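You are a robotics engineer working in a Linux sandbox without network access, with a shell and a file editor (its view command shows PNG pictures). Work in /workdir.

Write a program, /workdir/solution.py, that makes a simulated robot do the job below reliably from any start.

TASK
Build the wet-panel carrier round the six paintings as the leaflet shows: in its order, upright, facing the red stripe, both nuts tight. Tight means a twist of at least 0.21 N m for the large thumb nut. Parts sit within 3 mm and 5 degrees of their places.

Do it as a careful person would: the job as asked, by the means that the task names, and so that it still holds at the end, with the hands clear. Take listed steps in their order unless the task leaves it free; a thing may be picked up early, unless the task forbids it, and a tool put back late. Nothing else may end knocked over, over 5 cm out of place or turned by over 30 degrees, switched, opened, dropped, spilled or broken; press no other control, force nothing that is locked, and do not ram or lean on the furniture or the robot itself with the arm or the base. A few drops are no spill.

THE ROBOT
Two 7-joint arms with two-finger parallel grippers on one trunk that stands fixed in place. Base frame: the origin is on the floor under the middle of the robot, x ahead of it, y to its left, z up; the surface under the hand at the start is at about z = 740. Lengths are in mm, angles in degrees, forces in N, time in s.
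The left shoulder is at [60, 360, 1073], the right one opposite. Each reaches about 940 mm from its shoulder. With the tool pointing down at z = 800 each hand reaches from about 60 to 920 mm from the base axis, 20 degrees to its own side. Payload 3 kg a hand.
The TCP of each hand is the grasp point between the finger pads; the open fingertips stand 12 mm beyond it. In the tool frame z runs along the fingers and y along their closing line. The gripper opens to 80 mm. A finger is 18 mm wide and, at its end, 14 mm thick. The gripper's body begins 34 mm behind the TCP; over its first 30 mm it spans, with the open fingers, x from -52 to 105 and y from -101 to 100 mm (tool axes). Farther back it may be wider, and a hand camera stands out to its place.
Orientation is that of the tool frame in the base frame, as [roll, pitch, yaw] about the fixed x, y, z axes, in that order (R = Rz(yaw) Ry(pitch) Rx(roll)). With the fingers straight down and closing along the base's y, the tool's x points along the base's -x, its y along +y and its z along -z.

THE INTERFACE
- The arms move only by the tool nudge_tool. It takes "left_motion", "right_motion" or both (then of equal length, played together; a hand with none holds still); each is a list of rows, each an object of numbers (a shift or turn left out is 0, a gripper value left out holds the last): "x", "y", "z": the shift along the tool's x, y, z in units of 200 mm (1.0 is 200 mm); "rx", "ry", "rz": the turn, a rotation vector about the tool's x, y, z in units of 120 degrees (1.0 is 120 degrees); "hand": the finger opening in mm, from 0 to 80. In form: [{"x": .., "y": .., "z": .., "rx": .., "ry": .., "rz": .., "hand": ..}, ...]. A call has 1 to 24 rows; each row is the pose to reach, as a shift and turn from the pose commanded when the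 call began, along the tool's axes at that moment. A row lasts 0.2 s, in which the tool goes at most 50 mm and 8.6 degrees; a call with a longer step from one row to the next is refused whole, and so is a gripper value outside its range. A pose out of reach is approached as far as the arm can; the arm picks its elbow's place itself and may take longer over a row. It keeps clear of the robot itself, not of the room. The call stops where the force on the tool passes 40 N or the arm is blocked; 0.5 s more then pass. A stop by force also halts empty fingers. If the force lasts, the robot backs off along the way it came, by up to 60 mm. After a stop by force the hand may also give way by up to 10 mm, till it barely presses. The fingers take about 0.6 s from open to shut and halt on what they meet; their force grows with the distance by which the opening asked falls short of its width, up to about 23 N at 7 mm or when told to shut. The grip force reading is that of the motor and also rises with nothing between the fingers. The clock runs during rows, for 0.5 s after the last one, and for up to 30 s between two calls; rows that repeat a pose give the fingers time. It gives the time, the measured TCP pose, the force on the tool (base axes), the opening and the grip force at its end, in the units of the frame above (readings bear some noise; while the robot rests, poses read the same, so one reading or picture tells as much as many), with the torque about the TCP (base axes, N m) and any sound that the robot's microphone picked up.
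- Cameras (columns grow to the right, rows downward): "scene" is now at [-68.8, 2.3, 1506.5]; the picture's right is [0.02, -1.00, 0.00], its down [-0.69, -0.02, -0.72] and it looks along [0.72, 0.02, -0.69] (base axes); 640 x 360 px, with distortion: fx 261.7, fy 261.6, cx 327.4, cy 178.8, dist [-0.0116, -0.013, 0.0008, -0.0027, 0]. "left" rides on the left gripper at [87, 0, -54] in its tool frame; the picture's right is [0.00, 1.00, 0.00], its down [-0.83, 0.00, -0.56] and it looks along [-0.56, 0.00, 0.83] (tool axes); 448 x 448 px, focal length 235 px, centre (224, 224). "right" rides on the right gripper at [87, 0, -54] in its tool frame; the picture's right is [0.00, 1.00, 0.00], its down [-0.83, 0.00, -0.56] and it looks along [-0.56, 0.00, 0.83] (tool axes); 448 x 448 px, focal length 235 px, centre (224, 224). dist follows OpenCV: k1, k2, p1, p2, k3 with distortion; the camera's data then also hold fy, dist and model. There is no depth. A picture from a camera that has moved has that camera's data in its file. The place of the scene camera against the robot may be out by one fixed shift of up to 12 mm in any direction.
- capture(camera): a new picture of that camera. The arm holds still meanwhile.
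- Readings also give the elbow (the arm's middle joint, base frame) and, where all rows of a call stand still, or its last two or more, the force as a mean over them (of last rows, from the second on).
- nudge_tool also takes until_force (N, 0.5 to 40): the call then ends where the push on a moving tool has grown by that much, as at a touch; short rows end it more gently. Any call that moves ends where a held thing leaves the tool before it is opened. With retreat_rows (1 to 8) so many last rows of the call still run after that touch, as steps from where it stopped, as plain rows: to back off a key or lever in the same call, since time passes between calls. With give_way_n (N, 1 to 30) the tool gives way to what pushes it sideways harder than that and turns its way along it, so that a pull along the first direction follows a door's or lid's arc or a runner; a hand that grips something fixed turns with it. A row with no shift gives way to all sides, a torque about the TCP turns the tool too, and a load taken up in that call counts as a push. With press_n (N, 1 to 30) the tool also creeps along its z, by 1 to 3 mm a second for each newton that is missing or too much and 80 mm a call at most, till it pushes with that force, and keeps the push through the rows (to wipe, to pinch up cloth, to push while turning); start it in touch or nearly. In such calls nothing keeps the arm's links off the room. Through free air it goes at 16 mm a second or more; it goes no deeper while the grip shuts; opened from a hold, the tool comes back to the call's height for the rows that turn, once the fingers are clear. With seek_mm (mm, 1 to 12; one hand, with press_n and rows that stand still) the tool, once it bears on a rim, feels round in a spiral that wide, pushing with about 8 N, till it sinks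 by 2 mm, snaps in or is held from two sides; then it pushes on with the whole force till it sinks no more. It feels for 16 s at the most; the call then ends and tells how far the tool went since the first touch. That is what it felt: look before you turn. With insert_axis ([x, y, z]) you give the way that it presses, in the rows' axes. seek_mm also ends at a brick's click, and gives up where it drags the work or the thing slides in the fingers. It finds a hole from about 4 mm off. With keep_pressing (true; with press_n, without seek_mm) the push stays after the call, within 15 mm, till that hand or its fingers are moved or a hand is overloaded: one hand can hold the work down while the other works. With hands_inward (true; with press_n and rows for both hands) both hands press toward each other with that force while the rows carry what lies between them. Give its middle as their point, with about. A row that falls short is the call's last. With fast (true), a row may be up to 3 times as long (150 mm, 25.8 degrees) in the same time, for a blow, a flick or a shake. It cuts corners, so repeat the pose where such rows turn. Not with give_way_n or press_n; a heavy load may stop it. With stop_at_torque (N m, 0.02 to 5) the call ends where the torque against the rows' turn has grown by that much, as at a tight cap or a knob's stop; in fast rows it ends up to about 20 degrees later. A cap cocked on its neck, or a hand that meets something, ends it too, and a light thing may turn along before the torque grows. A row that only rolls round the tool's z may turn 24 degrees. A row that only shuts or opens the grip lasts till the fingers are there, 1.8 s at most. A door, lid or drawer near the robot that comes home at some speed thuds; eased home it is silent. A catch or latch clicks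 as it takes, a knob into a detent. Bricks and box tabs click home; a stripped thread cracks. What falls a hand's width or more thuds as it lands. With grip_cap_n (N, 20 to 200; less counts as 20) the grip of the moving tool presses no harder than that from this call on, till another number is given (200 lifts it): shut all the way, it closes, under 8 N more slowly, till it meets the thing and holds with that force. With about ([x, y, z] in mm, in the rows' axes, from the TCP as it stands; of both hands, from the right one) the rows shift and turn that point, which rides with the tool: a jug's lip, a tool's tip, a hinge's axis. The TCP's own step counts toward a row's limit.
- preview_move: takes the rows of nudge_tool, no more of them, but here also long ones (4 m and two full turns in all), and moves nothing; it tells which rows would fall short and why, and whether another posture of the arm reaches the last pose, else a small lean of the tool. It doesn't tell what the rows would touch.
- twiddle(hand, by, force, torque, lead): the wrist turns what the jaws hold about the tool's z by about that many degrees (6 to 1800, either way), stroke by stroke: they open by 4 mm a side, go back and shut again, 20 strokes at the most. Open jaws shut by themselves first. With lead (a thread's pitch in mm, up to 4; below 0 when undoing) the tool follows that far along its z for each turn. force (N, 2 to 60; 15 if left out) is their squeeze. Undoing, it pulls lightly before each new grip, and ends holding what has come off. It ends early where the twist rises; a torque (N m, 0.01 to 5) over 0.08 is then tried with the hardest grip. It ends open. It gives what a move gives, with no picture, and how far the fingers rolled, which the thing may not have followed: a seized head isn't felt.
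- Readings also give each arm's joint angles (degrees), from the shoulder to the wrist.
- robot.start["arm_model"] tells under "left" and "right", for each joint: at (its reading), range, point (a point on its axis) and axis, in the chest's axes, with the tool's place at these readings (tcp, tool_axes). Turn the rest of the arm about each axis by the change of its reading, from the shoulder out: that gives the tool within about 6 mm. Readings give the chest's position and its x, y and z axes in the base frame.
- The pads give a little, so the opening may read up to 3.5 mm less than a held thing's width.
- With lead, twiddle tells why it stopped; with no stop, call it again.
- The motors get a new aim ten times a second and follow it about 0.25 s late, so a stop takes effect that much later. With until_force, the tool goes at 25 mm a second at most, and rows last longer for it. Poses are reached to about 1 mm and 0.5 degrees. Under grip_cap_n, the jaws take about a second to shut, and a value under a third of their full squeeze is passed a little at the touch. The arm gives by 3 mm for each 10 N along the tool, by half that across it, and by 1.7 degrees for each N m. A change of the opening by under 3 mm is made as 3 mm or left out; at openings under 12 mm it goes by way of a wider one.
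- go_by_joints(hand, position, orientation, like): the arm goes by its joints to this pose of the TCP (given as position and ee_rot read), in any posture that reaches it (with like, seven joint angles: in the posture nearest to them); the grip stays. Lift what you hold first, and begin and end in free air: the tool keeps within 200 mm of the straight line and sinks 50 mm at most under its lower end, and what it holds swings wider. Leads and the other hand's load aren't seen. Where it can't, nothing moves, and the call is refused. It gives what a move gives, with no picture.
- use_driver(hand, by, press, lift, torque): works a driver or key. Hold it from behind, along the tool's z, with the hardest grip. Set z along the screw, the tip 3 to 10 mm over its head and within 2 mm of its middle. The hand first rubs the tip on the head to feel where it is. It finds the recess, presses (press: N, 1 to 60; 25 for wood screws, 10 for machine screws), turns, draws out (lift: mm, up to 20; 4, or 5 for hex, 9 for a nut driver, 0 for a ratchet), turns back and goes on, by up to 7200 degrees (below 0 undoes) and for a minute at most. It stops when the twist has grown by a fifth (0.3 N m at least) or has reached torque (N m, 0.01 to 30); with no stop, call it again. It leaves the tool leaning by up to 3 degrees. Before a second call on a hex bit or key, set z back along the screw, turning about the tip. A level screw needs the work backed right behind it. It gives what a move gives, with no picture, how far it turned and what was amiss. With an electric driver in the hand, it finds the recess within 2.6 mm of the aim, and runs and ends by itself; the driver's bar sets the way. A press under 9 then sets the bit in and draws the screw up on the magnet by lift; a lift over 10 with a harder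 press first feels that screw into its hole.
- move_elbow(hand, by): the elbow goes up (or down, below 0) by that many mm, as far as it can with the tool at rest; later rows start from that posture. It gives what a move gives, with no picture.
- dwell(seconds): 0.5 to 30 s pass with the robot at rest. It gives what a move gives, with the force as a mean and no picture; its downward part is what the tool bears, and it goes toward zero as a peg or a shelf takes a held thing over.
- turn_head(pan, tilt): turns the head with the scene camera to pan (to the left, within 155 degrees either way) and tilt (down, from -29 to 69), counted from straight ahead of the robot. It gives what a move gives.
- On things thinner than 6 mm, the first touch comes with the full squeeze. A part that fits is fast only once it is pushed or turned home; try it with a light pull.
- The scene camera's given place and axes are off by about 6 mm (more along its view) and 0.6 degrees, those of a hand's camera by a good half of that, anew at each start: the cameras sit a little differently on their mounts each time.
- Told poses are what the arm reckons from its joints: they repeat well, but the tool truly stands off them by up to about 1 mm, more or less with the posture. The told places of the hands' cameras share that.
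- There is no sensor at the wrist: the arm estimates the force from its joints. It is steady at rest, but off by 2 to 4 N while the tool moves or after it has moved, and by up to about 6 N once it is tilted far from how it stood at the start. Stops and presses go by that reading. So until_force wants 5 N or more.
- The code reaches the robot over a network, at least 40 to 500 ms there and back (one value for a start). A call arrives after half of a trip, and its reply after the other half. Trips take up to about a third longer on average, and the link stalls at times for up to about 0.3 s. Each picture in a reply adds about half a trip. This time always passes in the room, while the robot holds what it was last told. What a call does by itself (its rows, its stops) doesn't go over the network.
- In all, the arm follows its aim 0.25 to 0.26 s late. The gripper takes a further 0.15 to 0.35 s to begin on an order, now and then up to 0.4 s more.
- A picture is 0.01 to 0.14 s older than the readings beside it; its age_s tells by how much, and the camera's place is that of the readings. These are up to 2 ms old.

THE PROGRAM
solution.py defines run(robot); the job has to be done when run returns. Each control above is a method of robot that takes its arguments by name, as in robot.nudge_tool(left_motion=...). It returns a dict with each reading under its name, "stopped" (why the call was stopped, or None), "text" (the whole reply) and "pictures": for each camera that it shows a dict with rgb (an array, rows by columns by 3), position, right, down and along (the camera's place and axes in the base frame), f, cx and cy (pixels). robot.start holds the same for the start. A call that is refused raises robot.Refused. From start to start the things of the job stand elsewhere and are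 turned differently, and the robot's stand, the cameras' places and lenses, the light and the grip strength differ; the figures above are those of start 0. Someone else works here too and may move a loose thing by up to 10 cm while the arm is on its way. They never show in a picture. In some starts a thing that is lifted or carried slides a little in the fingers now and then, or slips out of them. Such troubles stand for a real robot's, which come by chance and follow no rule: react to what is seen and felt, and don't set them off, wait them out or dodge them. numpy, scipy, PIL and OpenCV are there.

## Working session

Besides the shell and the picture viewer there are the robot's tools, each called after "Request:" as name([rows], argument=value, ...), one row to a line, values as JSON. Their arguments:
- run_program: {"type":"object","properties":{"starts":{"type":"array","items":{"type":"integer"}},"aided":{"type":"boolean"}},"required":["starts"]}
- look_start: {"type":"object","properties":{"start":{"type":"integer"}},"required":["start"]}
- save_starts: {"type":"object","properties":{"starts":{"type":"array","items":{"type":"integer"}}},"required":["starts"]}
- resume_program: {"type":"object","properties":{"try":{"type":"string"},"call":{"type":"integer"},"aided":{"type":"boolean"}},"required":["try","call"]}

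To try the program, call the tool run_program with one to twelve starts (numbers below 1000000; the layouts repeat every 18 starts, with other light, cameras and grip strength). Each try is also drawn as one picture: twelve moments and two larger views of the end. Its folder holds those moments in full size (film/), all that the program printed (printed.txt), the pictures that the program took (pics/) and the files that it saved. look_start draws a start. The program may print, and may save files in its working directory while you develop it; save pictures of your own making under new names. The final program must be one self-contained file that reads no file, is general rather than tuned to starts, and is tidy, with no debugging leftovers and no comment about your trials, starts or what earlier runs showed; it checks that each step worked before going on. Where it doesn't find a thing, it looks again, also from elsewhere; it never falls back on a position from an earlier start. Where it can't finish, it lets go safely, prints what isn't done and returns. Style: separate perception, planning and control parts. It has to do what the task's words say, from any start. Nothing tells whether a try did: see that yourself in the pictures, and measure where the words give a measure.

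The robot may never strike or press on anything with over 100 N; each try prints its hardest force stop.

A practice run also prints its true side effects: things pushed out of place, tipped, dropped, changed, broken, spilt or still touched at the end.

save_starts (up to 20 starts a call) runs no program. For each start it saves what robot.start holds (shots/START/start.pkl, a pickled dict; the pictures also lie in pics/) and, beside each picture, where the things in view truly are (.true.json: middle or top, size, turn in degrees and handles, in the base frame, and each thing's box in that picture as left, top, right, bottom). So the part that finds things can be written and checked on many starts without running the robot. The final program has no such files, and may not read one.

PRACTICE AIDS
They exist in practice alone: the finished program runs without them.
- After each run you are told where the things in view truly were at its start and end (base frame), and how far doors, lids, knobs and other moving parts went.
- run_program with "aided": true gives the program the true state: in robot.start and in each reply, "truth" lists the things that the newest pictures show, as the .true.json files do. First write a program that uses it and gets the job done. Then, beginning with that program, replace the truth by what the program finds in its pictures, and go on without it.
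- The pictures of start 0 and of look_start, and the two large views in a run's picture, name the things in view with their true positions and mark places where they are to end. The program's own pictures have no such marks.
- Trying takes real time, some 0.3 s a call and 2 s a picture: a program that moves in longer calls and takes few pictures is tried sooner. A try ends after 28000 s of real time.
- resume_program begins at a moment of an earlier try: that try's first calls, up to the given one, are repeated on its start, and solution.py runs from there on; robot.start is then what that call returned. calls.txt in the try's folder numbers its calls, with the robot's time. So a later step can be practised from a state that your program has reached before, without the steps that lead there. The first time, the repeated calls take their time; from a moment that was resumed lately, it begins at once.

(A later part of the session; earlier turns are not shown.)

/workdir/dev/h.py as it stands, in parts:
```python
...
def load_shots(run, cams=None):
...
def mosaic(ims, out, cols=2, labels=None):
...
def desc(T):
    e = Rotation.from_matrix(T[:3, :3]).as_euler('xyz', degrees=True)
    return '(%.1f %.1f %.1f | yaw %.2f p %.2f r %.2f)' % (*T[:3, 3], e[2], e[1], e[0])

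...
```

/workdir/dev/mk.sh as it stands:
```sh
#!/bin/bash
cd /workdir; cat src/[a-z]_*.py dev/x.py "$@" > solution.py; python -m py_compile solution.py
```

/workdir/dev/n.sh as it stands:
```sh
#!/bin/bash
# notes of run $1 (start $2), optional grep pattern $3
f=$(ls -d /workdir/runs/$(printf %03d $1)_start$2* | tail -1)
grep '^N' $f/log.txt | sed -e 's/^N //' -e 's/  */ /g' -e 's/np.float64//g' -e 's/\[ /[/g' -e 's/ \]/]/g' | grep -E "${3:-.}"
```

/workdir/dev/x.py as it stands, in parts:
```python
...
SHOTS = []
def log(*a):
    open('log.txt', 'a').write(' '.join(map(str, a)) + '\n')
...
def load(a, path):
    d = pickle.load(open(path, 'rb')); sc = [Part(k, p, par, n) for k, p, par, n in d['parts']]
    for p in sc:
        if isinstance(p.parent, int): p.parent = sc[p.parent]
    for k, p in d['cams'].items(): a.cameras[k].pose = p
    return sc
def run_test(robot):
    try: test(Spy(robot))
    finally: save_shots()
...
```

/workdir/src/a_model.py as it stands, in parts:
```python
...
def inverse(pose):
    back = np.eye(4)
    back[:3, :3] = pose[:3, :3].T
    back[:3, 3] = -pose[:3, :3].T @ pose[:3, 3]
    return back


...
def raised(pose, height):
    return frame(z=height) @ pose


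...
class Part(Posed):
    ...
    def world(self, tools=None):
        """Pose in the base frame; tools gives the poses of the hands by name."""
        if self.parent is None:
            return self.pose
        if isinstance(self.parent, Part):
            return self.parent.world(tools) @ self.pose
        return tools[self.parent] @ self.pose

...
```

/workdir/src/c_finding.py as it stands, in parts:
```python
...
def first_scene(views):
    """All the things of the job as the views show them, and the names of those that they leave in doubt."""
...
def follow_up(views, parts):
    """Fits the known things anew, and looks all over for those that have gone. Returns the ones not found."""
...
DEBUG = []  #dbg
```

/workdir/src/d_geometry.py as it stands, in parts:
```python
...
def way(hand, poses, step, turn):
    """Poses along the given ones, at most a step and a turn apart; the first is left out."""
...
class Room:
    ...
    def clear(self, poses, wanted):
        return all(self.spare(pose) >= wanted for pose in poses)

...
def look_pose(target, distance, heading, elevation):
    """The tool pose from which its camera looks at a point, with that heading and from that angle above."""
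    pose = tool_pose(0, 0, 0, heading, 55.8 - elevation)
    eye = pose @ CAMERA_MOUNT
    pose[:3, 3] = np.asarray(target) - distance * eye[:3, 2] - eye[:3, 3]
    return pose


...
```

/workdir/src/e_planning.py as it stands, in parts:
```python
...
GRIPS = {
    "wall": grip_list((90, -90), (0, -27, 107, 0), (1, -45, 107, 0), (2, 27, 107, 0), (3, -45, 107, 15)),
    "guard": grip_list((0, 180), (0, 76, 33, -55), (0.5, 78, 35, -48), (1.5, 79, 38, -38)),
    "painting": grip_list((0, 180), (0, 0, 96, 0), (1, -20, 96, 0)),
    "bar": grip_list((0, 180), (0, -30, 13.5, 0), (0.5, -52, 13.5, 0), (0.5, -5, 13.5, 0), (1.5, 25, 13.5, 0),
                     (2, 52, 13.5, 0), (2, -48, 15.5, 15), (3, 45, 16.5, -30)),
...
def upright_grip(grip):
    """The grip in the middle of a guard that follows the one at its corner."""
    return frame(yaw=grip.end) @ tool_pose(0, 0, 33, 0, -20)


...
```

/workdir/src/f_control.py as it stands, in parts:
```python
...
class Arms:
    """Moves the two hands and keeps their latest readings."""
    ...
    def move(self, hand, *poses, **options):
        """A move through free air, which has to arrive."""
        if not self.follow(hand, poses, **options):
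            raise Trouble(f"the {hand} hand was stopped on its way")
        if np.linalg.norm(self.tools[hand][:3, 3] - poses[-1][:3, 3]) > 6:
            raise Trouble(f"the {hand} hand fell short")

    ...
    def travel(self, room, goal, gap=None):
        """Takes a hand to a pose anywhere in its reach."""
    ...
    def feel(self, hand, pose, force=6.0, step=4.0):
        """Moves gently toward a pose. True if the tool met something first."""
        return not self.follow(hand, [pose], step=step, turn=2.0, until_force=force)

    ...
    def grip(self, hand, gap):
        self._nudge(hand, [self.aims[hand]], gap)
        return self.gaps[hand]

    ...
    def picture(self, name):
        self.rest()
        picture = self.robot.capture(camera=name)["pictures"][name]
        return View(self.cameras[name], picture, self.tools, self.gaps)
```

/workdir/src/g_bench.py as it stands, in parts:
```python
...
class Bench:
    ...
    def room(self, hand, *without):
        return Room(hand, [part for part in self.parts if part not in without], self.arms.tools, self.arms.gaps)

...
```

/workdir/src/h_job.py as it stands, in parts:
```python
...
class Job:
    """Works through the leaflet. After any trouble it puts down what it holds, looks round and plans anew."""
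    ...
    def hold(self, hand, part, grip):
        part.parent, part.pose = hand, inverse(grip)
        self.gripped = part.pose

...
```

Request:
run_program(starts=[9], aided=true)

```text
start 9: the program crashed; ended at 86 s after 52 calls; force stops 0; side effects: none; picture: runs/038_start9/film.png
truly, at the start (base frame, mm): carrier floor middle [662.0, 31.0, 816.0], turned -91.0 degrees; grooved end wall middle [565.0, 448.0, 805.0], turned -97.0 degrees; plywood guard middle [529.0, 310.0, 763.0], turned -102.0 degrees; grooved end wall middle [575.0, -429.0, 805.0], turned 72.0 degrees; plywood guard middle [564.0, -289.0, 763.0], turned -77.0 degrees; landscape painting middle [661.0, -267.0, 795.0], turned -77.0 degrees; landscape painting middle [568.0, 302.0, 795.0], turned -102.0 degrees; landscape painting middle [720.0, -253.0, 795.0], turned -77.0 degrees; landscape painting middle [685.0, 276.0, 795.0], turned -102.0 degrees; landscape painting middle [603.0, -280.0, 795.0], turned -77.0 degrees; landscape painting middle [627.0, 289.0, 795.0], turned -102.0 degrees; clamping bar middle [492.0, -45.0, 746.0], turned 111.0 degrees; carrying handle middle [453.0, 239.0, 767.0], turned -88.0 degrees; large thumb nut middle [478.0, -205.0, 747.0], turned 178.0 degrees; large thumb nut middle [776.0, -386.0, 747.0], turned -111.0 degrees; slotted drying block middle [607.0, 293.0, 750.0], turned -102.0 degrees
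truly, at the end (base frame, mm): carrier floor middle [662.0, 31.0, 816.0], turned -91.0 degrees; grooved end wall middle [565.0, 448.0, 805.0], turned -97.0 degrees; plywood guard middle [529.0, 310.0, 763.0], turned -102.0 degrees; grooved end wall middle [575.0, -429.0, 805.0], turned 72.0 degrees; plywood guard middle [564.0, -289.0, 763.0], turned -77.0 degrees; landscape painting middle [661.0, -267.0, 795.0], turned -77.0 degrees; landscape painting middle [568.0, 302.0, 795.0], turned -102.0 degrees; landscape painting middle [720.0, -253.0, 795.0], turned -77.0 degrees; landscape painting middle [685.0, 276.0, 795.0], turned -102.0 degrees; landscape painting middle [603.0, -280.0, 795.0], turned -77.0 degrees; landscape painting middle [627.0, 289.0, 795.0], turned -102.0 degrees; clamping bar middle [492.0, -45.0, 746.0], turned 111.0 degrees; carrying handle middle [453.0, 239.0, 767.0], turned -88.0 degrees; large thumb nut middle [478.0, -205.0, 747.0], turned 178.0 degrees; large thumb nut middle [776.0, -386.0, 747.0], turned -111.0 degrees; slotted drying block middle [642.0, -271.0, 750.0], turned -77.0 degrees
Traceback (most recent call last):
  File "solution.py", line 2353, in run
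    try: job_run(Spy(robot))
         ~~~~~~~^^^^^^^^^^^^
  File "solution.py", line 2233, in run
    job.run()
    ~~~~~~~^^
  File "solution.py", line 1847, in run
    self.bench.survey()
    ~~~~~~~~~~~~~~~~~^^
  File "solution.py", line 1716, in survey
    parts, missing = first_scene(views)
                     ~~~~~~~~~~~^^^^^^^
  File "solution.py", line 868, in first_scene
    parts, doubts = [floor], ["floor"] * (share < FOUND)
                             ~~~~~~~~~~^~~~~~~~~~~~~~~~~
TypeError: can't multiply sequence by non-int of type 'numpy.bool'
```

```bash
cd /workdir && sed -i 's/\["floor"\] \* (share < FOUND)/[] if share >= FOUND else ["floor"]/' src/c_finding.py && cd dev && cat > t27.py <<'E'
from h import *
import time
V,cams=load_shots(sys.argv[1]); t=time.time()
parts,doubts=first_scene(V[:12]); print(doubts,time.time()-t)
for d in DEBUG:
    if d[0] not in('colours','details'): print(d[0],np.round([a[0] for a in d[1]],2))
    elif d[0]=='details': print(d)
for p in parts: print(p.name,desc(p.world()))
DEBUG.clear(); print(follow_up(V[:12],parts),[(d[1],round(d[2],2)) for d in DEBUG])
E
python t27.py ../runs/038_start9; cd ..; dev/mk.sh dev/y.py
```

```text
[] 41.708905935287476
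floor [0.78 0.49 0.26]
rack [0.83 0.76 0.42 0.49]
rack [0.75 0.48 0.46 0.48]
handle [0.84 0.66 0.38 0.38]
bar [0.79 0.59 0.54 0.56]
stand [0.89 0.72 0.64 0.77 0.73 0.53 0.22 0.2 ]
stand [0.64 0.77 0.21 0.2  0.25 0.21 0.2  0.18]
nut [0.81 0.72 0.34 0.33]
nut [0.72 0.34 0.33 0.29]
('details', np.float32(0.41672572), np.float32(0.5709898))
leaflet [0.74 0.59 0.48 0.57]
floor (662.7 29.8 740.0 | yaw -91.33 p 0.00 r 0.00)
rack (642.3 -272.7 740.0 | yaw -77.00 p 0.00 r 0.00)
guard (564.3 -290.7 745.0 | yaw -77.00 p 0.00 r 0.00)
orange painting (603.3 -281.7 745.0 | yaw -77.00 p 0.00 r 0.00)
purple painting (661.8 -268.2 745.0 | yaw -77.00 p 0.00 r 0.00)
green painting (720.2 -254.8 745.0 | yaw -77.00 p 0.00 r 0.00)
rack (607.3 292.4 740.0 | yaw -102.27 p 0.00 r 0.00)
guard (529.1 309.4 745.0 | yaw -102.27 p 0.00 r 0.00)
blue painting (568.2 300.9 745.0 | yaw -102.27 p 0.00 r 0.00)
red painting (626.8 288.2 745.0 | yaw -102.27 p 0.00 r 0.00)
yellow painting (685.4 275.4 745.0 | yaw -102.27 p 0.00 r 0.00)
handle (453.3 238.9 740.0 | yaw 92.49 p 0.00 r 0.00)
bar (491.8 -46.2 740.0 | yaw 111.18 p 0.00 r 0.00)
stand (574.8 -430.9 740.0 | yaw 72.16 p 0.00 r 0.00)
wall (574.8 -430.9 756.0 | yaw 72.16 p 0.00 r 0.00)
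stand (565.2 448.1 740.0 | yaw -97.24 p 0.00 r 0.00)
wall (565.2 448.1 756.0 | yaw -97.24 p 0.00 r 0.00)
nut (776.7 -388.0 740.0 | yaw 0.00 p 0.00 r 0.00)
nut (478.6 -206.2 740.0 | yaw 0.00 p 0.00 r 0.00)
leaflet (983.6 90.2 740.0 | yaw -103.22 p 0.00 r 0.00)
[] [('floor', np.float64(0.85)), ('rack', np.float64(0.84)), ('rack', np.float64(0.77)), ('handle', np.float64(0.84)), ('bar', np.float64(0.79)), ('stand', np.float64(0.89)), ('stand', np.float64(0.77)), ('nut', np.float64(0.81)), ('nut', np.float64(0.72))]
```

Request:
run_program(starts=[9], aided=true)

```text
start 9: the program ran to its end; ended at 542 s after 276 calls; force stops 0; side effects: none; picture: runs/039_start9/film.png
truly, at the start (base frame, mm): carrier floor middle [662.0, 31.0, 816.0], turned -91.0 degrees; grooved end wall middle [565.0, 448.0, 805.0], turned -97.0 degrees; plywood guard middle [529.0, 310.0, 763.0], turned -102.0 degrees; grooved end wall middle [575.0, -429.0, 805.0], turned 72.0 degrees; plywood guard middle [564.0, -289.0, 763.0], turned -77.0 degrees; landscape painting middle [661.0, -267.0, 795.0], turned -77.0 degrees; landscape painting middle [568.0, 302.0, 795.0], turned -102.0 degrees; landscape painting middle [720.0, -253.0, 795.0], turned -77.0 degrees; landscape painting middle [685.0, 276.0, 795.0], turned -102.0 degrees; landscape painting middle [603.0, -280.0, 795.0], turned -77.0 degrees; landscape painting middle [627.0, 289.0, 795.0], turned -102.0 degrees; clamping bar middle [492.0, -45.0, 746.0], turned 111.0 degrees; carrying handle middle [453.0, 239.0, 767.0], turned -88.0 degrees; large thumb nut middle [478.0, -205.0, 747.0], turned 178.0 degrees; large thumb nut middle [776.0, -386.0, 747.0], turned -111.0 degrees; slotted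 drying block middle [607.0, 293.0, 750.0], turned -102.0 degrees
truly, at the end (base frame, mm): carrier floor middle [663.0, 31.0, 816.0], turned -91.0 degrees; grooved end wall middle [662.0, 15.0, 763.0], turned -84.0 degrees; plywood guard middle [563.0, -31.0, 750.0], turned -90.0 degrees; grooved end wall middle [664.0, 109.0, 804.0], turned -91.0 degrees; plywood guard middle [564.0, -289.0, 763.0], turned -77.0 degrees; landscape painting middle [661.0, -267.0, 795.0], turned -77.0 degrees; landscape painting middle [568.0, 302.0, 795.0], turned -102.0 degrees; landscape painting middle [720.0, -253.0, 795.0], turned -77.0 degrees; landscape painting middle [685.0, 276.0, 795.0], turned -102.0 degrees; landscape painting middle [603.0, -280.0, 795.0], turned -77.0 degrees; landscape painting middle [627.0, 289.0, 795.0], turned -102.0 degrees; clamping bar middle [492.0, -45.0, 746.0], turned 111.0 degrees; carrying handle middle [453.0, 239.0, 767.0], turned -88.0 degrees; large thumb nut middle [478.0, -205.0, 747.0], turned 178.0 degrees; large thumb nut middle [776.0, -386.0, 747.0], turned -111.0 degrees
Trouble: the guard has slipped out
Trouble: the left hand fell short
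Trouble: the left hand fell short
Not done: guard, purple painting, blue painting, green painting, yellow painting, orange painting, red painting, bar, handle, nut, tightening the nuts
```

```bash
cd /workdir && dev/n.sh 39 9 | cut -c1-200 | head -120
```

```text
survey [] floor 0.78 rack 0.81 rack 0.76 handle 0.84 bar 0.79 stand 0.88 stand 0.77 nut 0.81 nut 0.72 [np.float32(0.42), np.float32(0.58)] leaflet 0.74
 [('floor', 663, 30, -91), ('rack', 642, -273, -77), ('rack', 607, 292, -102), ('handle', 453, 239, 92), ('bar', 492, -46, 111), ('stand', 575, -431, 72), ('stand', 565, 448, -97), ('nut', 777, -388, 
plan []
== choice wall left 0.3 (90, 0) call 52
sight wall base [0.3 0.3 0.1] own [-0.2 -0.5 0. 0. 0. -0.] [0.82 66.59] T d[0.1 0.2 -0.5] yaw 0.1 tilt 0
over wall [-0.8 0. 0.6 -0.2 0.3 -0.1] 0.73 base [0.1 0.1 0.] T d[0.6 0.3 0.5] yaw 0.1 tilt 0
over wall [-0.8 0. 0.5 -0.2 0.4 -0.1] 0.77 base [0.1 0.1 0.] T d[0.3 -0.5 0.7] yaw -0.5 tilt 0
over wall [-0.4 0. 0.6 -0.1 -0.1 -0.1] 0.78 base [0. 0.1 0.] T d[-0.2 -0.3 0.8] yaw -0.6 tilt 0
lowered wall 0.1 [0.4 0. 0.1 0.1 -0.4 -0.] -0.2 0.4
seat wall [(0.83, [-0.3, 0.1]), (0.73, [-0.3, 0.1]), (0.2, [30.7, -2.1])]
confirm wall -0.1 T d[0.4 0. -0.5] yaw -0.5 tilt 0
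== choice wall right 0.3 (90, 0) call 78
sight wall base [0.6 -0.4 0.1] own [0.3 0. 0. 0. 0. -0.1] [0.87 66.21] T d[-0.4 0.9 -0.5] yaw -0.2 tilt 0
over wall [-0.6 -0.1 0.5 0.1 -0.1 -0.2] 0.84 base [-0. -0.3 0.1] T d[-1.3 0.7 0.9] yaw 0.1 tilt 0
over wall [-0.3 -0.1 0.5 -0. 0.1 -0.3] 0.84 base [-0.3 -0. 0.] T d[-0.5 -0.1 0.3] yaw -0.5 tilt 0
over wall [-0.2 -0.2 0.3 -0.3 -0.2 -0.2] 0.89 base [-0.3 0. 0.1] T d[-0.6 -0.1 0.9] yaw 0.4 tilt 1
lowered wall 0.3 [0.1 -0.1 -0.2 -0.3 -0.3 0.1] 0.6 0.6
seat wall [(0.86, [-0.7, 0.1]), (0.76, [-0.7, 0.1]), (0.35, [20.2, -1.1])]
confirm wall -0.6 T d[-0.6 1. -0.5] yaw 0.3 tilt 0
== choice guard left 1.7 (180, 0) call 109
sight guard base [-0.2 -0.4 -0.1] own [-0.2 0.1 0. 1.1 -0. 0.1] [0.94 38.76] T d[0.4 0.1 -0.] yaw 0.3 tilt 0
over guard [-0.1 0. 0. 0.1 -0. -0.1] 0.87 base [0.2 0.2 -0.] T d[-0.3 0.3 -0.] yaw 0.2 tilt 0
over guard [-0.2 0. 0.2 0.1 -0. -0.1] 0.85 base [0.1 0.2 0.] T d[0. 0.4 -0.5] yaw 0.2 tilt 0
!!!! trouble the guard has slipped out ['assemble', 'seat_guard', 'refit']
survey ['floor', 'rack'] ['floor', (0.36)] ['rack', (0.84)] ['rack', (0.42)] ['handle', (0.84)] ['bar', (0.81)] ['stand', (0.85)] ['stand', (0.88)] ['nut', (0.8)] ['nut', (0.72)] floor 0.36 rack 0.43
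 [('floor', 662, 30, -91), ('rack', 642, -273, -77), ('rack', 607, 293, -102), ('handle', 453, 239, 93), ('bar', 492, -46, 111), ('stand', 575, -431, 72), ('stand', 565, 448, -97), ('nut', 777, -388, 
!!!! trouble the left hand fell short ['survey', 'tour', 'travel', 'move']
survey ['floor', 'rack'] ['floor', (0.36)] ['rack', (0.82)] ['rack', (0.43)] ['handle', (0.85)] ['bar', (0.78)] ['stand', (0.86)] ['stand', (0.88)] ['nut', (0.8)] ['nut', (0.72)] floor 0.36 rack 0.44
 [('floor', 662, 30, -91), ('rack', 642, -273, -77), ('rack', 607, 293, -102), ('handle', 453, 239, 93), ('bar', 492, -46, 111), ('stand', 575, -431, 72), ('stand', 565, 448, -97), ('nut', 777, -388, 
!!!! trouble the left hand fell short ['survey', 'tour', 'travel', 'move']
```

```bash
cd /workdir && awk '/^  #12[0-9] /,/^  #140 /' runs/039_start9/log.txt | grep -v -e capture -e '^N' | sed -e 's/ q \[.*\] t / t /' | cut -c1-220 | head -24; cd dev; cat > sh.py <<'E'
from h import *
# sh.py run start shots...   (raw pictures)
run=sorted(glob.glob(f'/workdir/runs/{int(sys.argv[1]):03d}_start{sys.argv[2]}*'))[-1]
S=pickle.load(open(run+'/shots.pkl','rb')); want=sys.argv[3:]
pick=[s for s in S if s[0] in want] if '-' not in want[0] else [s for s in S if int(want[0].split('-')[0])<=int(s[0])<=int(want[0].split('-')[1])]
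mosaic([np.array(s[2]['pictures'][s[1]]['rgb'])[::-1,::-1] for s in pick],'/workdir/tmp/m1.png',3,[s[0]+s[1] for s in pick])
E
python sh.py 39 9 110-145
```

```text
  #120 nudge l 6 {'until_force': 14.0} [545.2, 384.4, 799.8] [179.8, -55.0, -102.2] F [-0.7, 2.5, -1.1] M [-0.25, 0.18, 0.14] gap 3.3 t 234.6 
  #121 nudge l 4  [544.9, 383.8, 960.1] [179.8, -54.9, -102.2] F [1.3, 1.0, 0.2] M [-0.01, 0.21, 0.12] gap 3.3 t 236.4 
  #122 go_by l 0 {'like': array([ 13.,  18.,   0., 119.,  72.,  58.,  52.])} [611.2, 106.6, 960.2] [179.7, -55.0, -91.1] F [-0.8, 1.5, -1.2] M [-0.22, 0.09, 0.14] gap 3.3 t 238.5 
  #123 nudge l 2  [611.0, 106.6, 914.0] [179.7, -55.1, -91.1] F [-2.5, 0.8, 0.5] M [0.06, 0.02, 0.25] gap 3.3 t 239.8 
  #126 nudge l 2  [609.8, 107.8, 903.8] [179.7, -55.0, -91.1] F [-2.1, 0.8, -0.2] M [0.01, 0.08, 0.33] gap 3.3 t 243.6 
  #129 nudge l 1  [609.7, 107.6, 900.1] [179.7, -55.0, -91.1] F [-2.8, 1.2, -1.3] M [-0.11, -0.03, 0.38] gap 3.3 t 247.2 
  #130 nudge l 4 {'until_force': 6.0} [609.6, 107.7, 896.2] [179.7, -55.0, -91.2] F [-3.4, 0.9, 1.3] M [-0.04, 0.0, 0.53] gap 3.3 t 248.9 
  #131 nudge l 1  [609.9, 107.8, 895.2] [179.8, -55.0, -91.2] F [-2.6, 0.7, -0.8] M [-0.05, 0.13, 0.43] gap 13.3 t 250.4 
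  #132 nudge l 9  [608.9, 32.2, 895.9] [179.9, -20.0, -91.1] F [-2.3, 2.3, -1.0] M [-0.28, -0.08, 0.09] gap 13.3 t 253.2 
  #133 nudge l 1  [608.7, 31.9, 896.0] [-180.0, -20.1, -91.2] F [-2.6, 1.7, -1.0] M [-0.22, -0.12, 0.12] gap 0.0 t 254.8 
  #134 nudge l 1  [608.7, 31.8, 904.2] [-180.0, -20.1, -91.2] F [-2.0, 1.1, -1.8] M [-0.4, -0.1, 0.11] gap 0.0 t 256.1 
  #135 nudge l 1  [608.9, 31.8, 904.2] [-180.0, -20.1, -91.2] F [-2.1, 1.3, -1.9] M [-0.4, -0.11, 0.11] gap 10.0 t 257.5 
  #136 nudge r 1  [329.7, -619.9, 1099.8] [180.0, -0.1, 179.9] F [-1.8, 0.2, -0.5] M [-0.08, 0.05, 0.19] gap 40.0 t 258.8 
  #137 go_by l 0 {'like': array([-15., -12.,   0., 129.,  -4.,  78., -13.])} [469.7, 480.6, 1079.6] [180.0, -14.9, -180.0] F [-0.3, -0.3, -0.4] M [-0.06, 0.1, 0.04] gap 10.0 t 262.4 
  #138 nudge l 1  [470.0, 480.2, 1079.8] [179.9, -15.0, -179.9] F [-0.4, -0.2, -0.4] M [-0.11, 0.06, 0.03] gap 79.9 t 264.0 
```

View /workdir/tmp/m1.png

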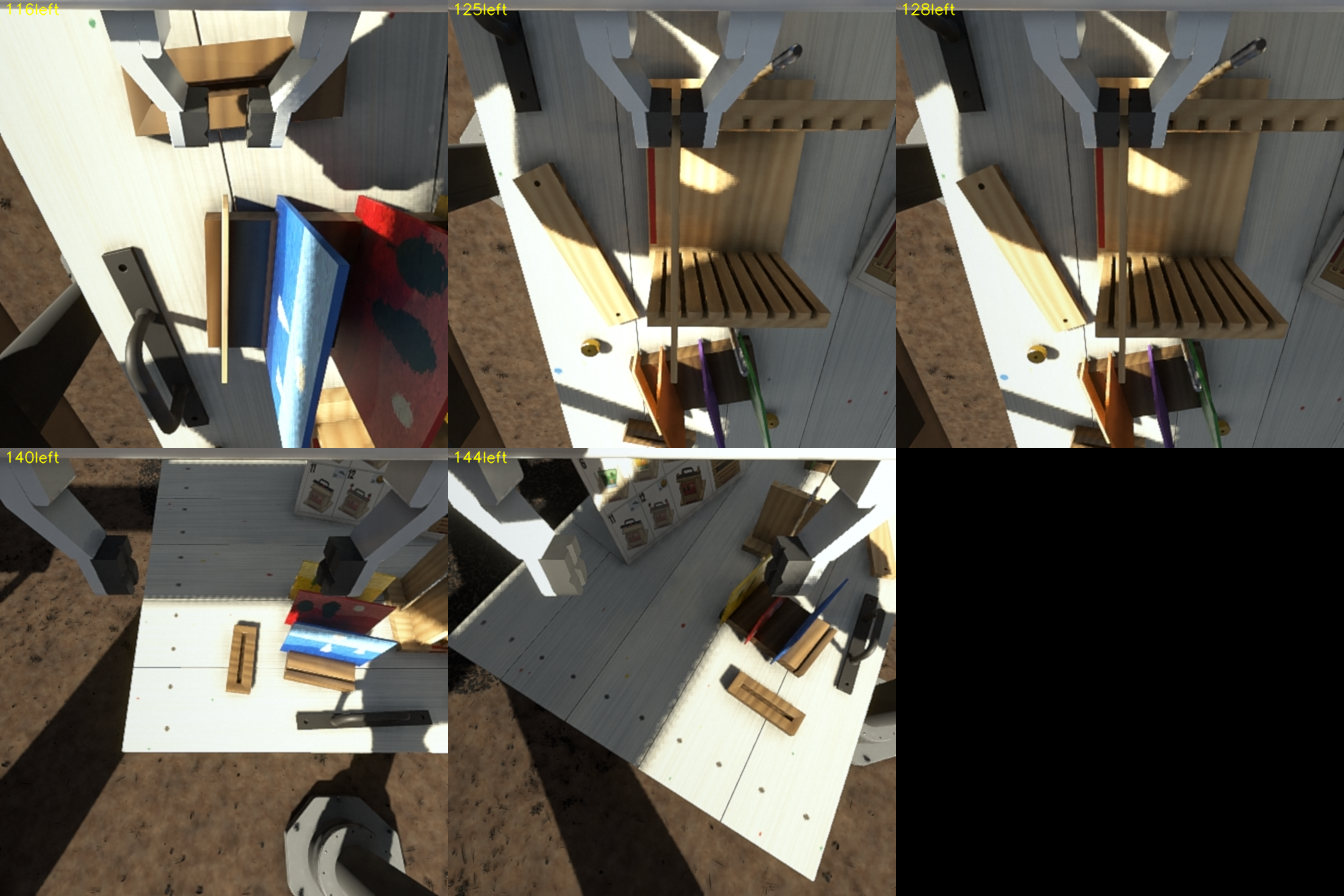

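```bash
cd /workdir && cat > dev/e18.py <<'E'
def test(robot):
    job = Job(robot); a = job.arms; b = job.bench; b.parts = load(a, '/workdir/runs/039_start9/c109.pkl'); h, o = 'left', 'right'
    g = [p for p in b.parts if p.kind == 'guard' and p.world()[1, 3] > 0][0]; grip = [x for x in GRIPS['guard'] if x.end == 180][0]
    job.hold(h, g, grip.pose)
    a.travel(b.room(o), look_pose((630, 20, 860), 260, 10, 25), 80); a.picture(o)
    T = a.aims[h]; a.move(h, raised(T, -3.5)); a.picture(o); a.feel(h, raised(T, -8.5), 6.0, 1.5); a.picture(o)
    a.grip(h, 13); a.picture(o)
    G = a.aims[h] @ inverse(grip.pose) @ upright_grip(grip)
    for P in way(h, [a.aims[h], G], 20, 10): a.move(h, P, step=15, turn=4); a.picture(o)
def run(robot): run_test(robot)
E
dev/mk.sh dev/y.py dev/e18.py; grep -n "128\|129" runs/039_start9/calls.txt | head -3 | cut -c1-150
```

```text
60:60 128.9 s nudge_tool
128:128 245.5 s capture
129:129 247.2 s nudge_tool
```

Request:
resume_program(try="039_start9", call=128, aided=true)

```text
start 9: the program ran to its end; ended at 280 s after 25 calls; force stops 0; side effects: none; picture: runs/040_start9/film.png
truly, at the start (base frame, mm): carrier floor middle [662.0, 31.0, 816.0], turned -91.0 degrees; grooved end wall middle [565.0, 448.0, 805.0], turned -97.0 degrees; plywood guard middle [529.0, 310.0, 763.0], turned -102.0 degrees; grooved end wall middle [575.0, -429.0, 805.0], turned 72.0 degrees; plywood guard middle [564.0, -289.0, 763.0], turned -77.0 degrees; landscape painting middle [661.0, -267.0, 795.0], turned -77.0 degrees; landscape painting middle [568.0, 302.0, 795.0], turned -102.0 degrees; landscape painting middle [720.0, -253.0, 795.0], turned -77.0 degrees; landscape painting middle [685.0, 276.0, 795.0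], turned -102.0 degrees; landscape painting middle [603.0, -280.0, 795.0], turned -77.0 degrees; landscape painting middle [627.0, 289.0, 795.0], turned -102.0 degrees; clamping bar middle [492.0, -45.0, 746.0], turned 111.0 degrees; carrying handle middle [453.0, 239.0, 767.0], turned -88.0 degrees; large thumb nut middle [478.0, -205.0, 747.0], turned 178.0 degrees; large thumb nut middle [776.0, -386.0, 747.0], turned -111.0 degrees; slotted drying block middle [607.0, 293.0, 750.0], turned -102.0 degrees
truly, at the end (base frame, mm): carrier floor middle [663.0, 31.0, 816.0], turned -91.0 degrees; grooved end wall middle [662.0, -46.0, 804.0], turned 89.0 degrees; plywood guard middle [608.0, 32.0, 881.0], turned -91.0 degrees; grooved end wall middle [664.0, 109.0, 804.0], turned -91.0 degrees; plywood guard middle [564.0, -289.0, 763.0], turned -77.0 degrees; landscape painting middle [661.0, -267.0, 795.0], turned -77.0 degrees; landscape painting middle [568.0, 302.0, 795.0], turned -102.0 degrees; landscape painting middle [720.0, -253.0, 795.0], turned -77.0 degrees; landscape painting middle [685.0, 276.0, 795.0], turned -102.0 degrees; landscape painting middle [603.0, -280.0, 795.0], turned -77.0 degrees; landscape painting middle [627.0, 289.0, 795.0], turned -102.0 degrees; clamping bar middle [492.0, -45.0, 746.0], turned 111.0 degrees; carrying handle middle [453.0, 239.0, 767.0], turned -88.0 degrees; large thumb nut middle [478.0, -205.0, 747.0], turned 178.0 degrees; large thumb nut middle [776.0, -386.0, 747.0], turned -111.0 degrees; slotted drying block middle [607.0, 293.0, 750.0], turned -102.0 degrees
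```

```bash
cd /workdir/dev; python sh.py 40 9 1-25; grep -v -e capture -e '^N' ../runs/040_start9/log.txt | sed -e 's/ q \[.*\] t / t /' | cut -c1-150 | tail -8
```

```text
  #2 nudge r 1  [498.0, -3.0, 968.3] [179.9, 30.8, -170.2] F [0.2, -2.1, -0.7] M [0.14, 0.02, -0.06] gap 79.9 t 251.7 
  #5 nudge l 1  [610.1, 107.6, 899.4] [179.7, -55.0, -91.1] F [-3.0, 0.6, -0.2] M [0.01, 0.1, 0.4] gap 3.3 t 255.0 
  #8 nudge l 4 {'until_force': 6.0} [610.1, 107.6, 896.4] [179.7, -55.1, -91.2] F [-4.4, 0.8, 3.5] M [-0.05, 0.09, 0.52] gap 3.3 t 258.9 
  #11 nudge l 1  [610.1, 107.5, 894.7] [179.8, -55.1, -91.2] F [-3.8, 0.3, -1.1] M [-0.05, -0.05, 0.4] gap 13.3 t 262.5 
  #14 nudge l 3  [609.9, 88.6, 894.5] [179.9, -46.2, -91.3] F [-1.9, 2.0, 0.5] M [-0.06, 0.02, 0.2] gap 13.3 t 266.2 
  #17 nudge l 3  [608.8, 69.8, 894.5] [179.9, -37.7, -91.2] F [-2.2, 2.9, 1.3] M [-0.13, 0.0, 0.14] gap 13.3 t 269.9 
  #20 nudge l 3  [609.2, 50.9, 894.9] [179.8, -28.9, -91.2] F [-1.3, 1.4, -0.3] M [-0.27, 0.23, 0.04] gap 13.3 t 273.5 
  #23 nudge l 3  [608.6, 31.5, 894.5] [-179.9, -20.0, -91.3] F [0.5, 0.9, -2.8] M [-0.34, 0.34, 0.09] gap 13.3 t 277.3 
```

View /workdir/tmp/m1.png

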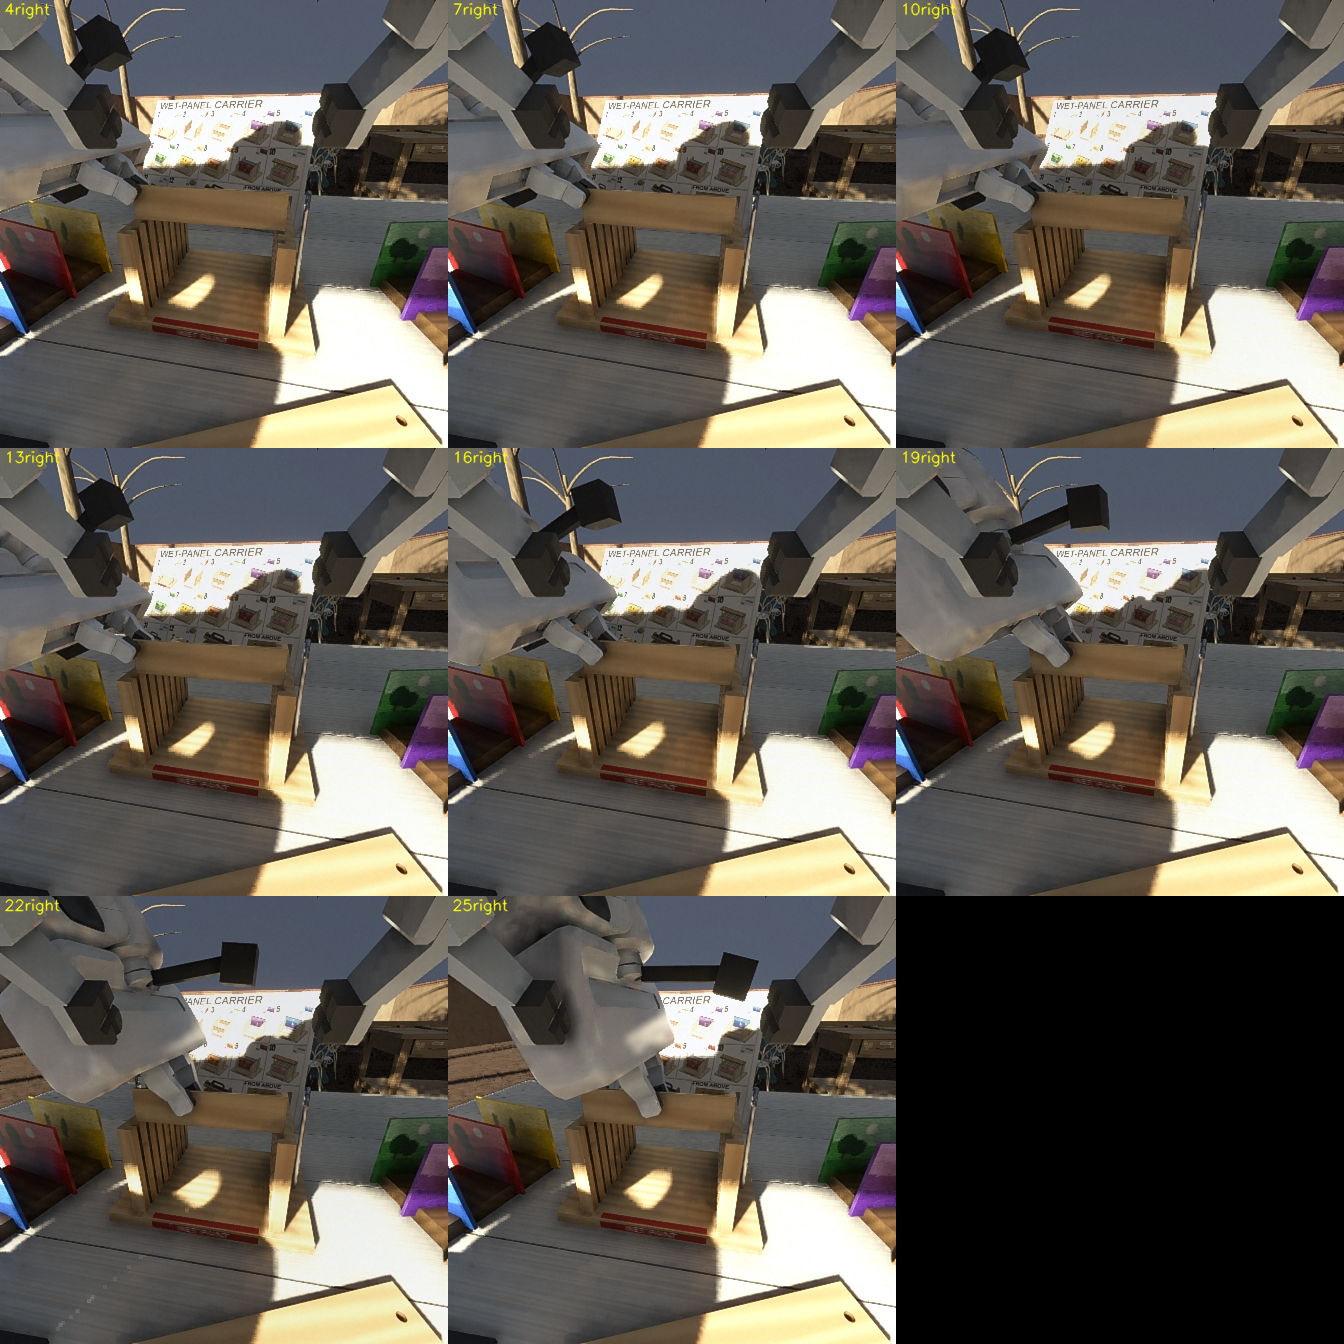

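```bash
cd /workdir && cat > dev/e18.py <<'E'
def test(robot):
    a = Arms(robot); a.picture('left'); a.move('right', look_pose((630, 20, 860), 260, 10, 25)); a.picture('right')
    for t in SHOTS[0][2]['truth'] + SHOTS[1][2]['truth']:
        if 'wall' in t['name'] or 'guard' in t['name']: log('N', t['name'], t['centre'], t['yaw'], t['tilt'])
def run(robot): run_test(robot)
E
dev/mk.sh dev/y.py dev/e18.py
```

```text
(no output)
```

Request:
resume_program(try="039_start9", call=131, aided=true)

```text
start 9: the program ran to its end; ended at 259 s after 5 calls; force stops 0; side effects: none; picture: runs/041_start9/film.png
truly, at the start (base frame, mm): carrier floor middle [662.0, 31.0, 816.0], turned -91.0 degrees; grooved end wall middle [565.0, 448.0, 805.0], turned -97.0 degrees; plywood guard middle [529.0, 310.0, 763.0], turned -102.0 degrees; grooved end wall middle [575.0, -429.0, 805.0], turned 72.0 degrees; plywood guard middle [564.0, -289.0, 763.0], turned -77.0 degrees; landscape painting middle [661.0, -267.0, 795.0], turned -77.0 degrees; landscape painting middle [568.0, 302.0, 795.0], turned -102.0 degrees; landscape painting middle [720.0, -253.0, 795.0], turned -77.0 degrees; landscape painting middle [685.0, 276.0, 795.0], turned -102.0 degrees; landscape painting middle [603.0, -280.0, 795.0], turned -77.0 degrees; landscape painting middle [627.0, 289.0, 795.0], turned -102.0 degrees; clamping bar middle [492.0, -45.0, 746.0], turned 111.0 degrees; carrying handle middle [453.0, 239.0, 767.0], turned -88.0 degrees; large thumb nut middle [478.0, -205.0, 747.0], turned 178.0 degrees; large thumb nut middle [776.0, -386.0, 747.0], turned -111.0 degrees; slotted drying block middle [607.0, 293.0, 750.0], turned -102.0 degrees
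truly, at the end (base frame, mm): carrier floor middle [663.0, 31.0, 816.0], turned -91.0 degrees; grooved end wall middle [662.0, 15.0, 763.0], turned -84.0 degrees; plywood guard middle [563.0, -31.0, 750.0], turned -90.0 degrees; grooved end wall middle [664.0, 109.0, 804.0], turned -91.0 degrees; plywood guard middle [564.0, -289.0, 763.0], turned -77.0 degrees; landscape painting middle [661.0, -267.0, 795.0], turned -77.0 degrees; landscape painting middle [568.0, 302.0, 795.0], turned -102.0 degrees; landscape painting middle [720.0, -253.0, 795.0], turned -77.0 degrees; landscape painting middle [685.0, 276.0, 795.0], turned -102.0 degrees; landscape painting middle [603.0, -280.0, 795.0], turned -77.0 degrees; landscape painting middle [627.0, 289.0, 795.0], turned -102.0 degrees; clamping bar middle [492.0, -45.0, 746.0], turned 111.0 degrees; carrying handle middle [453.0, 239.0, 767.0], turned -88.0 degrees; large thumb nut middle [478.0, -205.0, 747.0], turned 178.0 degrees; large thumb nut middle [776.0, -386.0, 747.0], turned -111.0 degrees; slotted drying block middle [607.0, 293.0, 750.0], turned -102.0 degrees
```

```bash
cd /workdir/dev; ./n.sh 41 9; python sh.py 41 9 1-25
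```

```text
grooved end wall [662.0, 15.0, 763.0] -84.0 90
plywood guard [563.0, -31.0, 750.0] -90.0 117
grooved end wall [664.0, 109.0, 804.0] -91.0 0
plywood guard [564.0, -289.0, 763.0] -77.0 0
grooved end wall [662.0, 15.0, 763.0] -84.0 90
plywood guard [563.0, -31.0, 750.0] -90.0 117
grooved end wall [664.0, 109.0, 804.0] -91.0 0
plywood guard [564.0, -289.0, 763.0] -77.0 0
```

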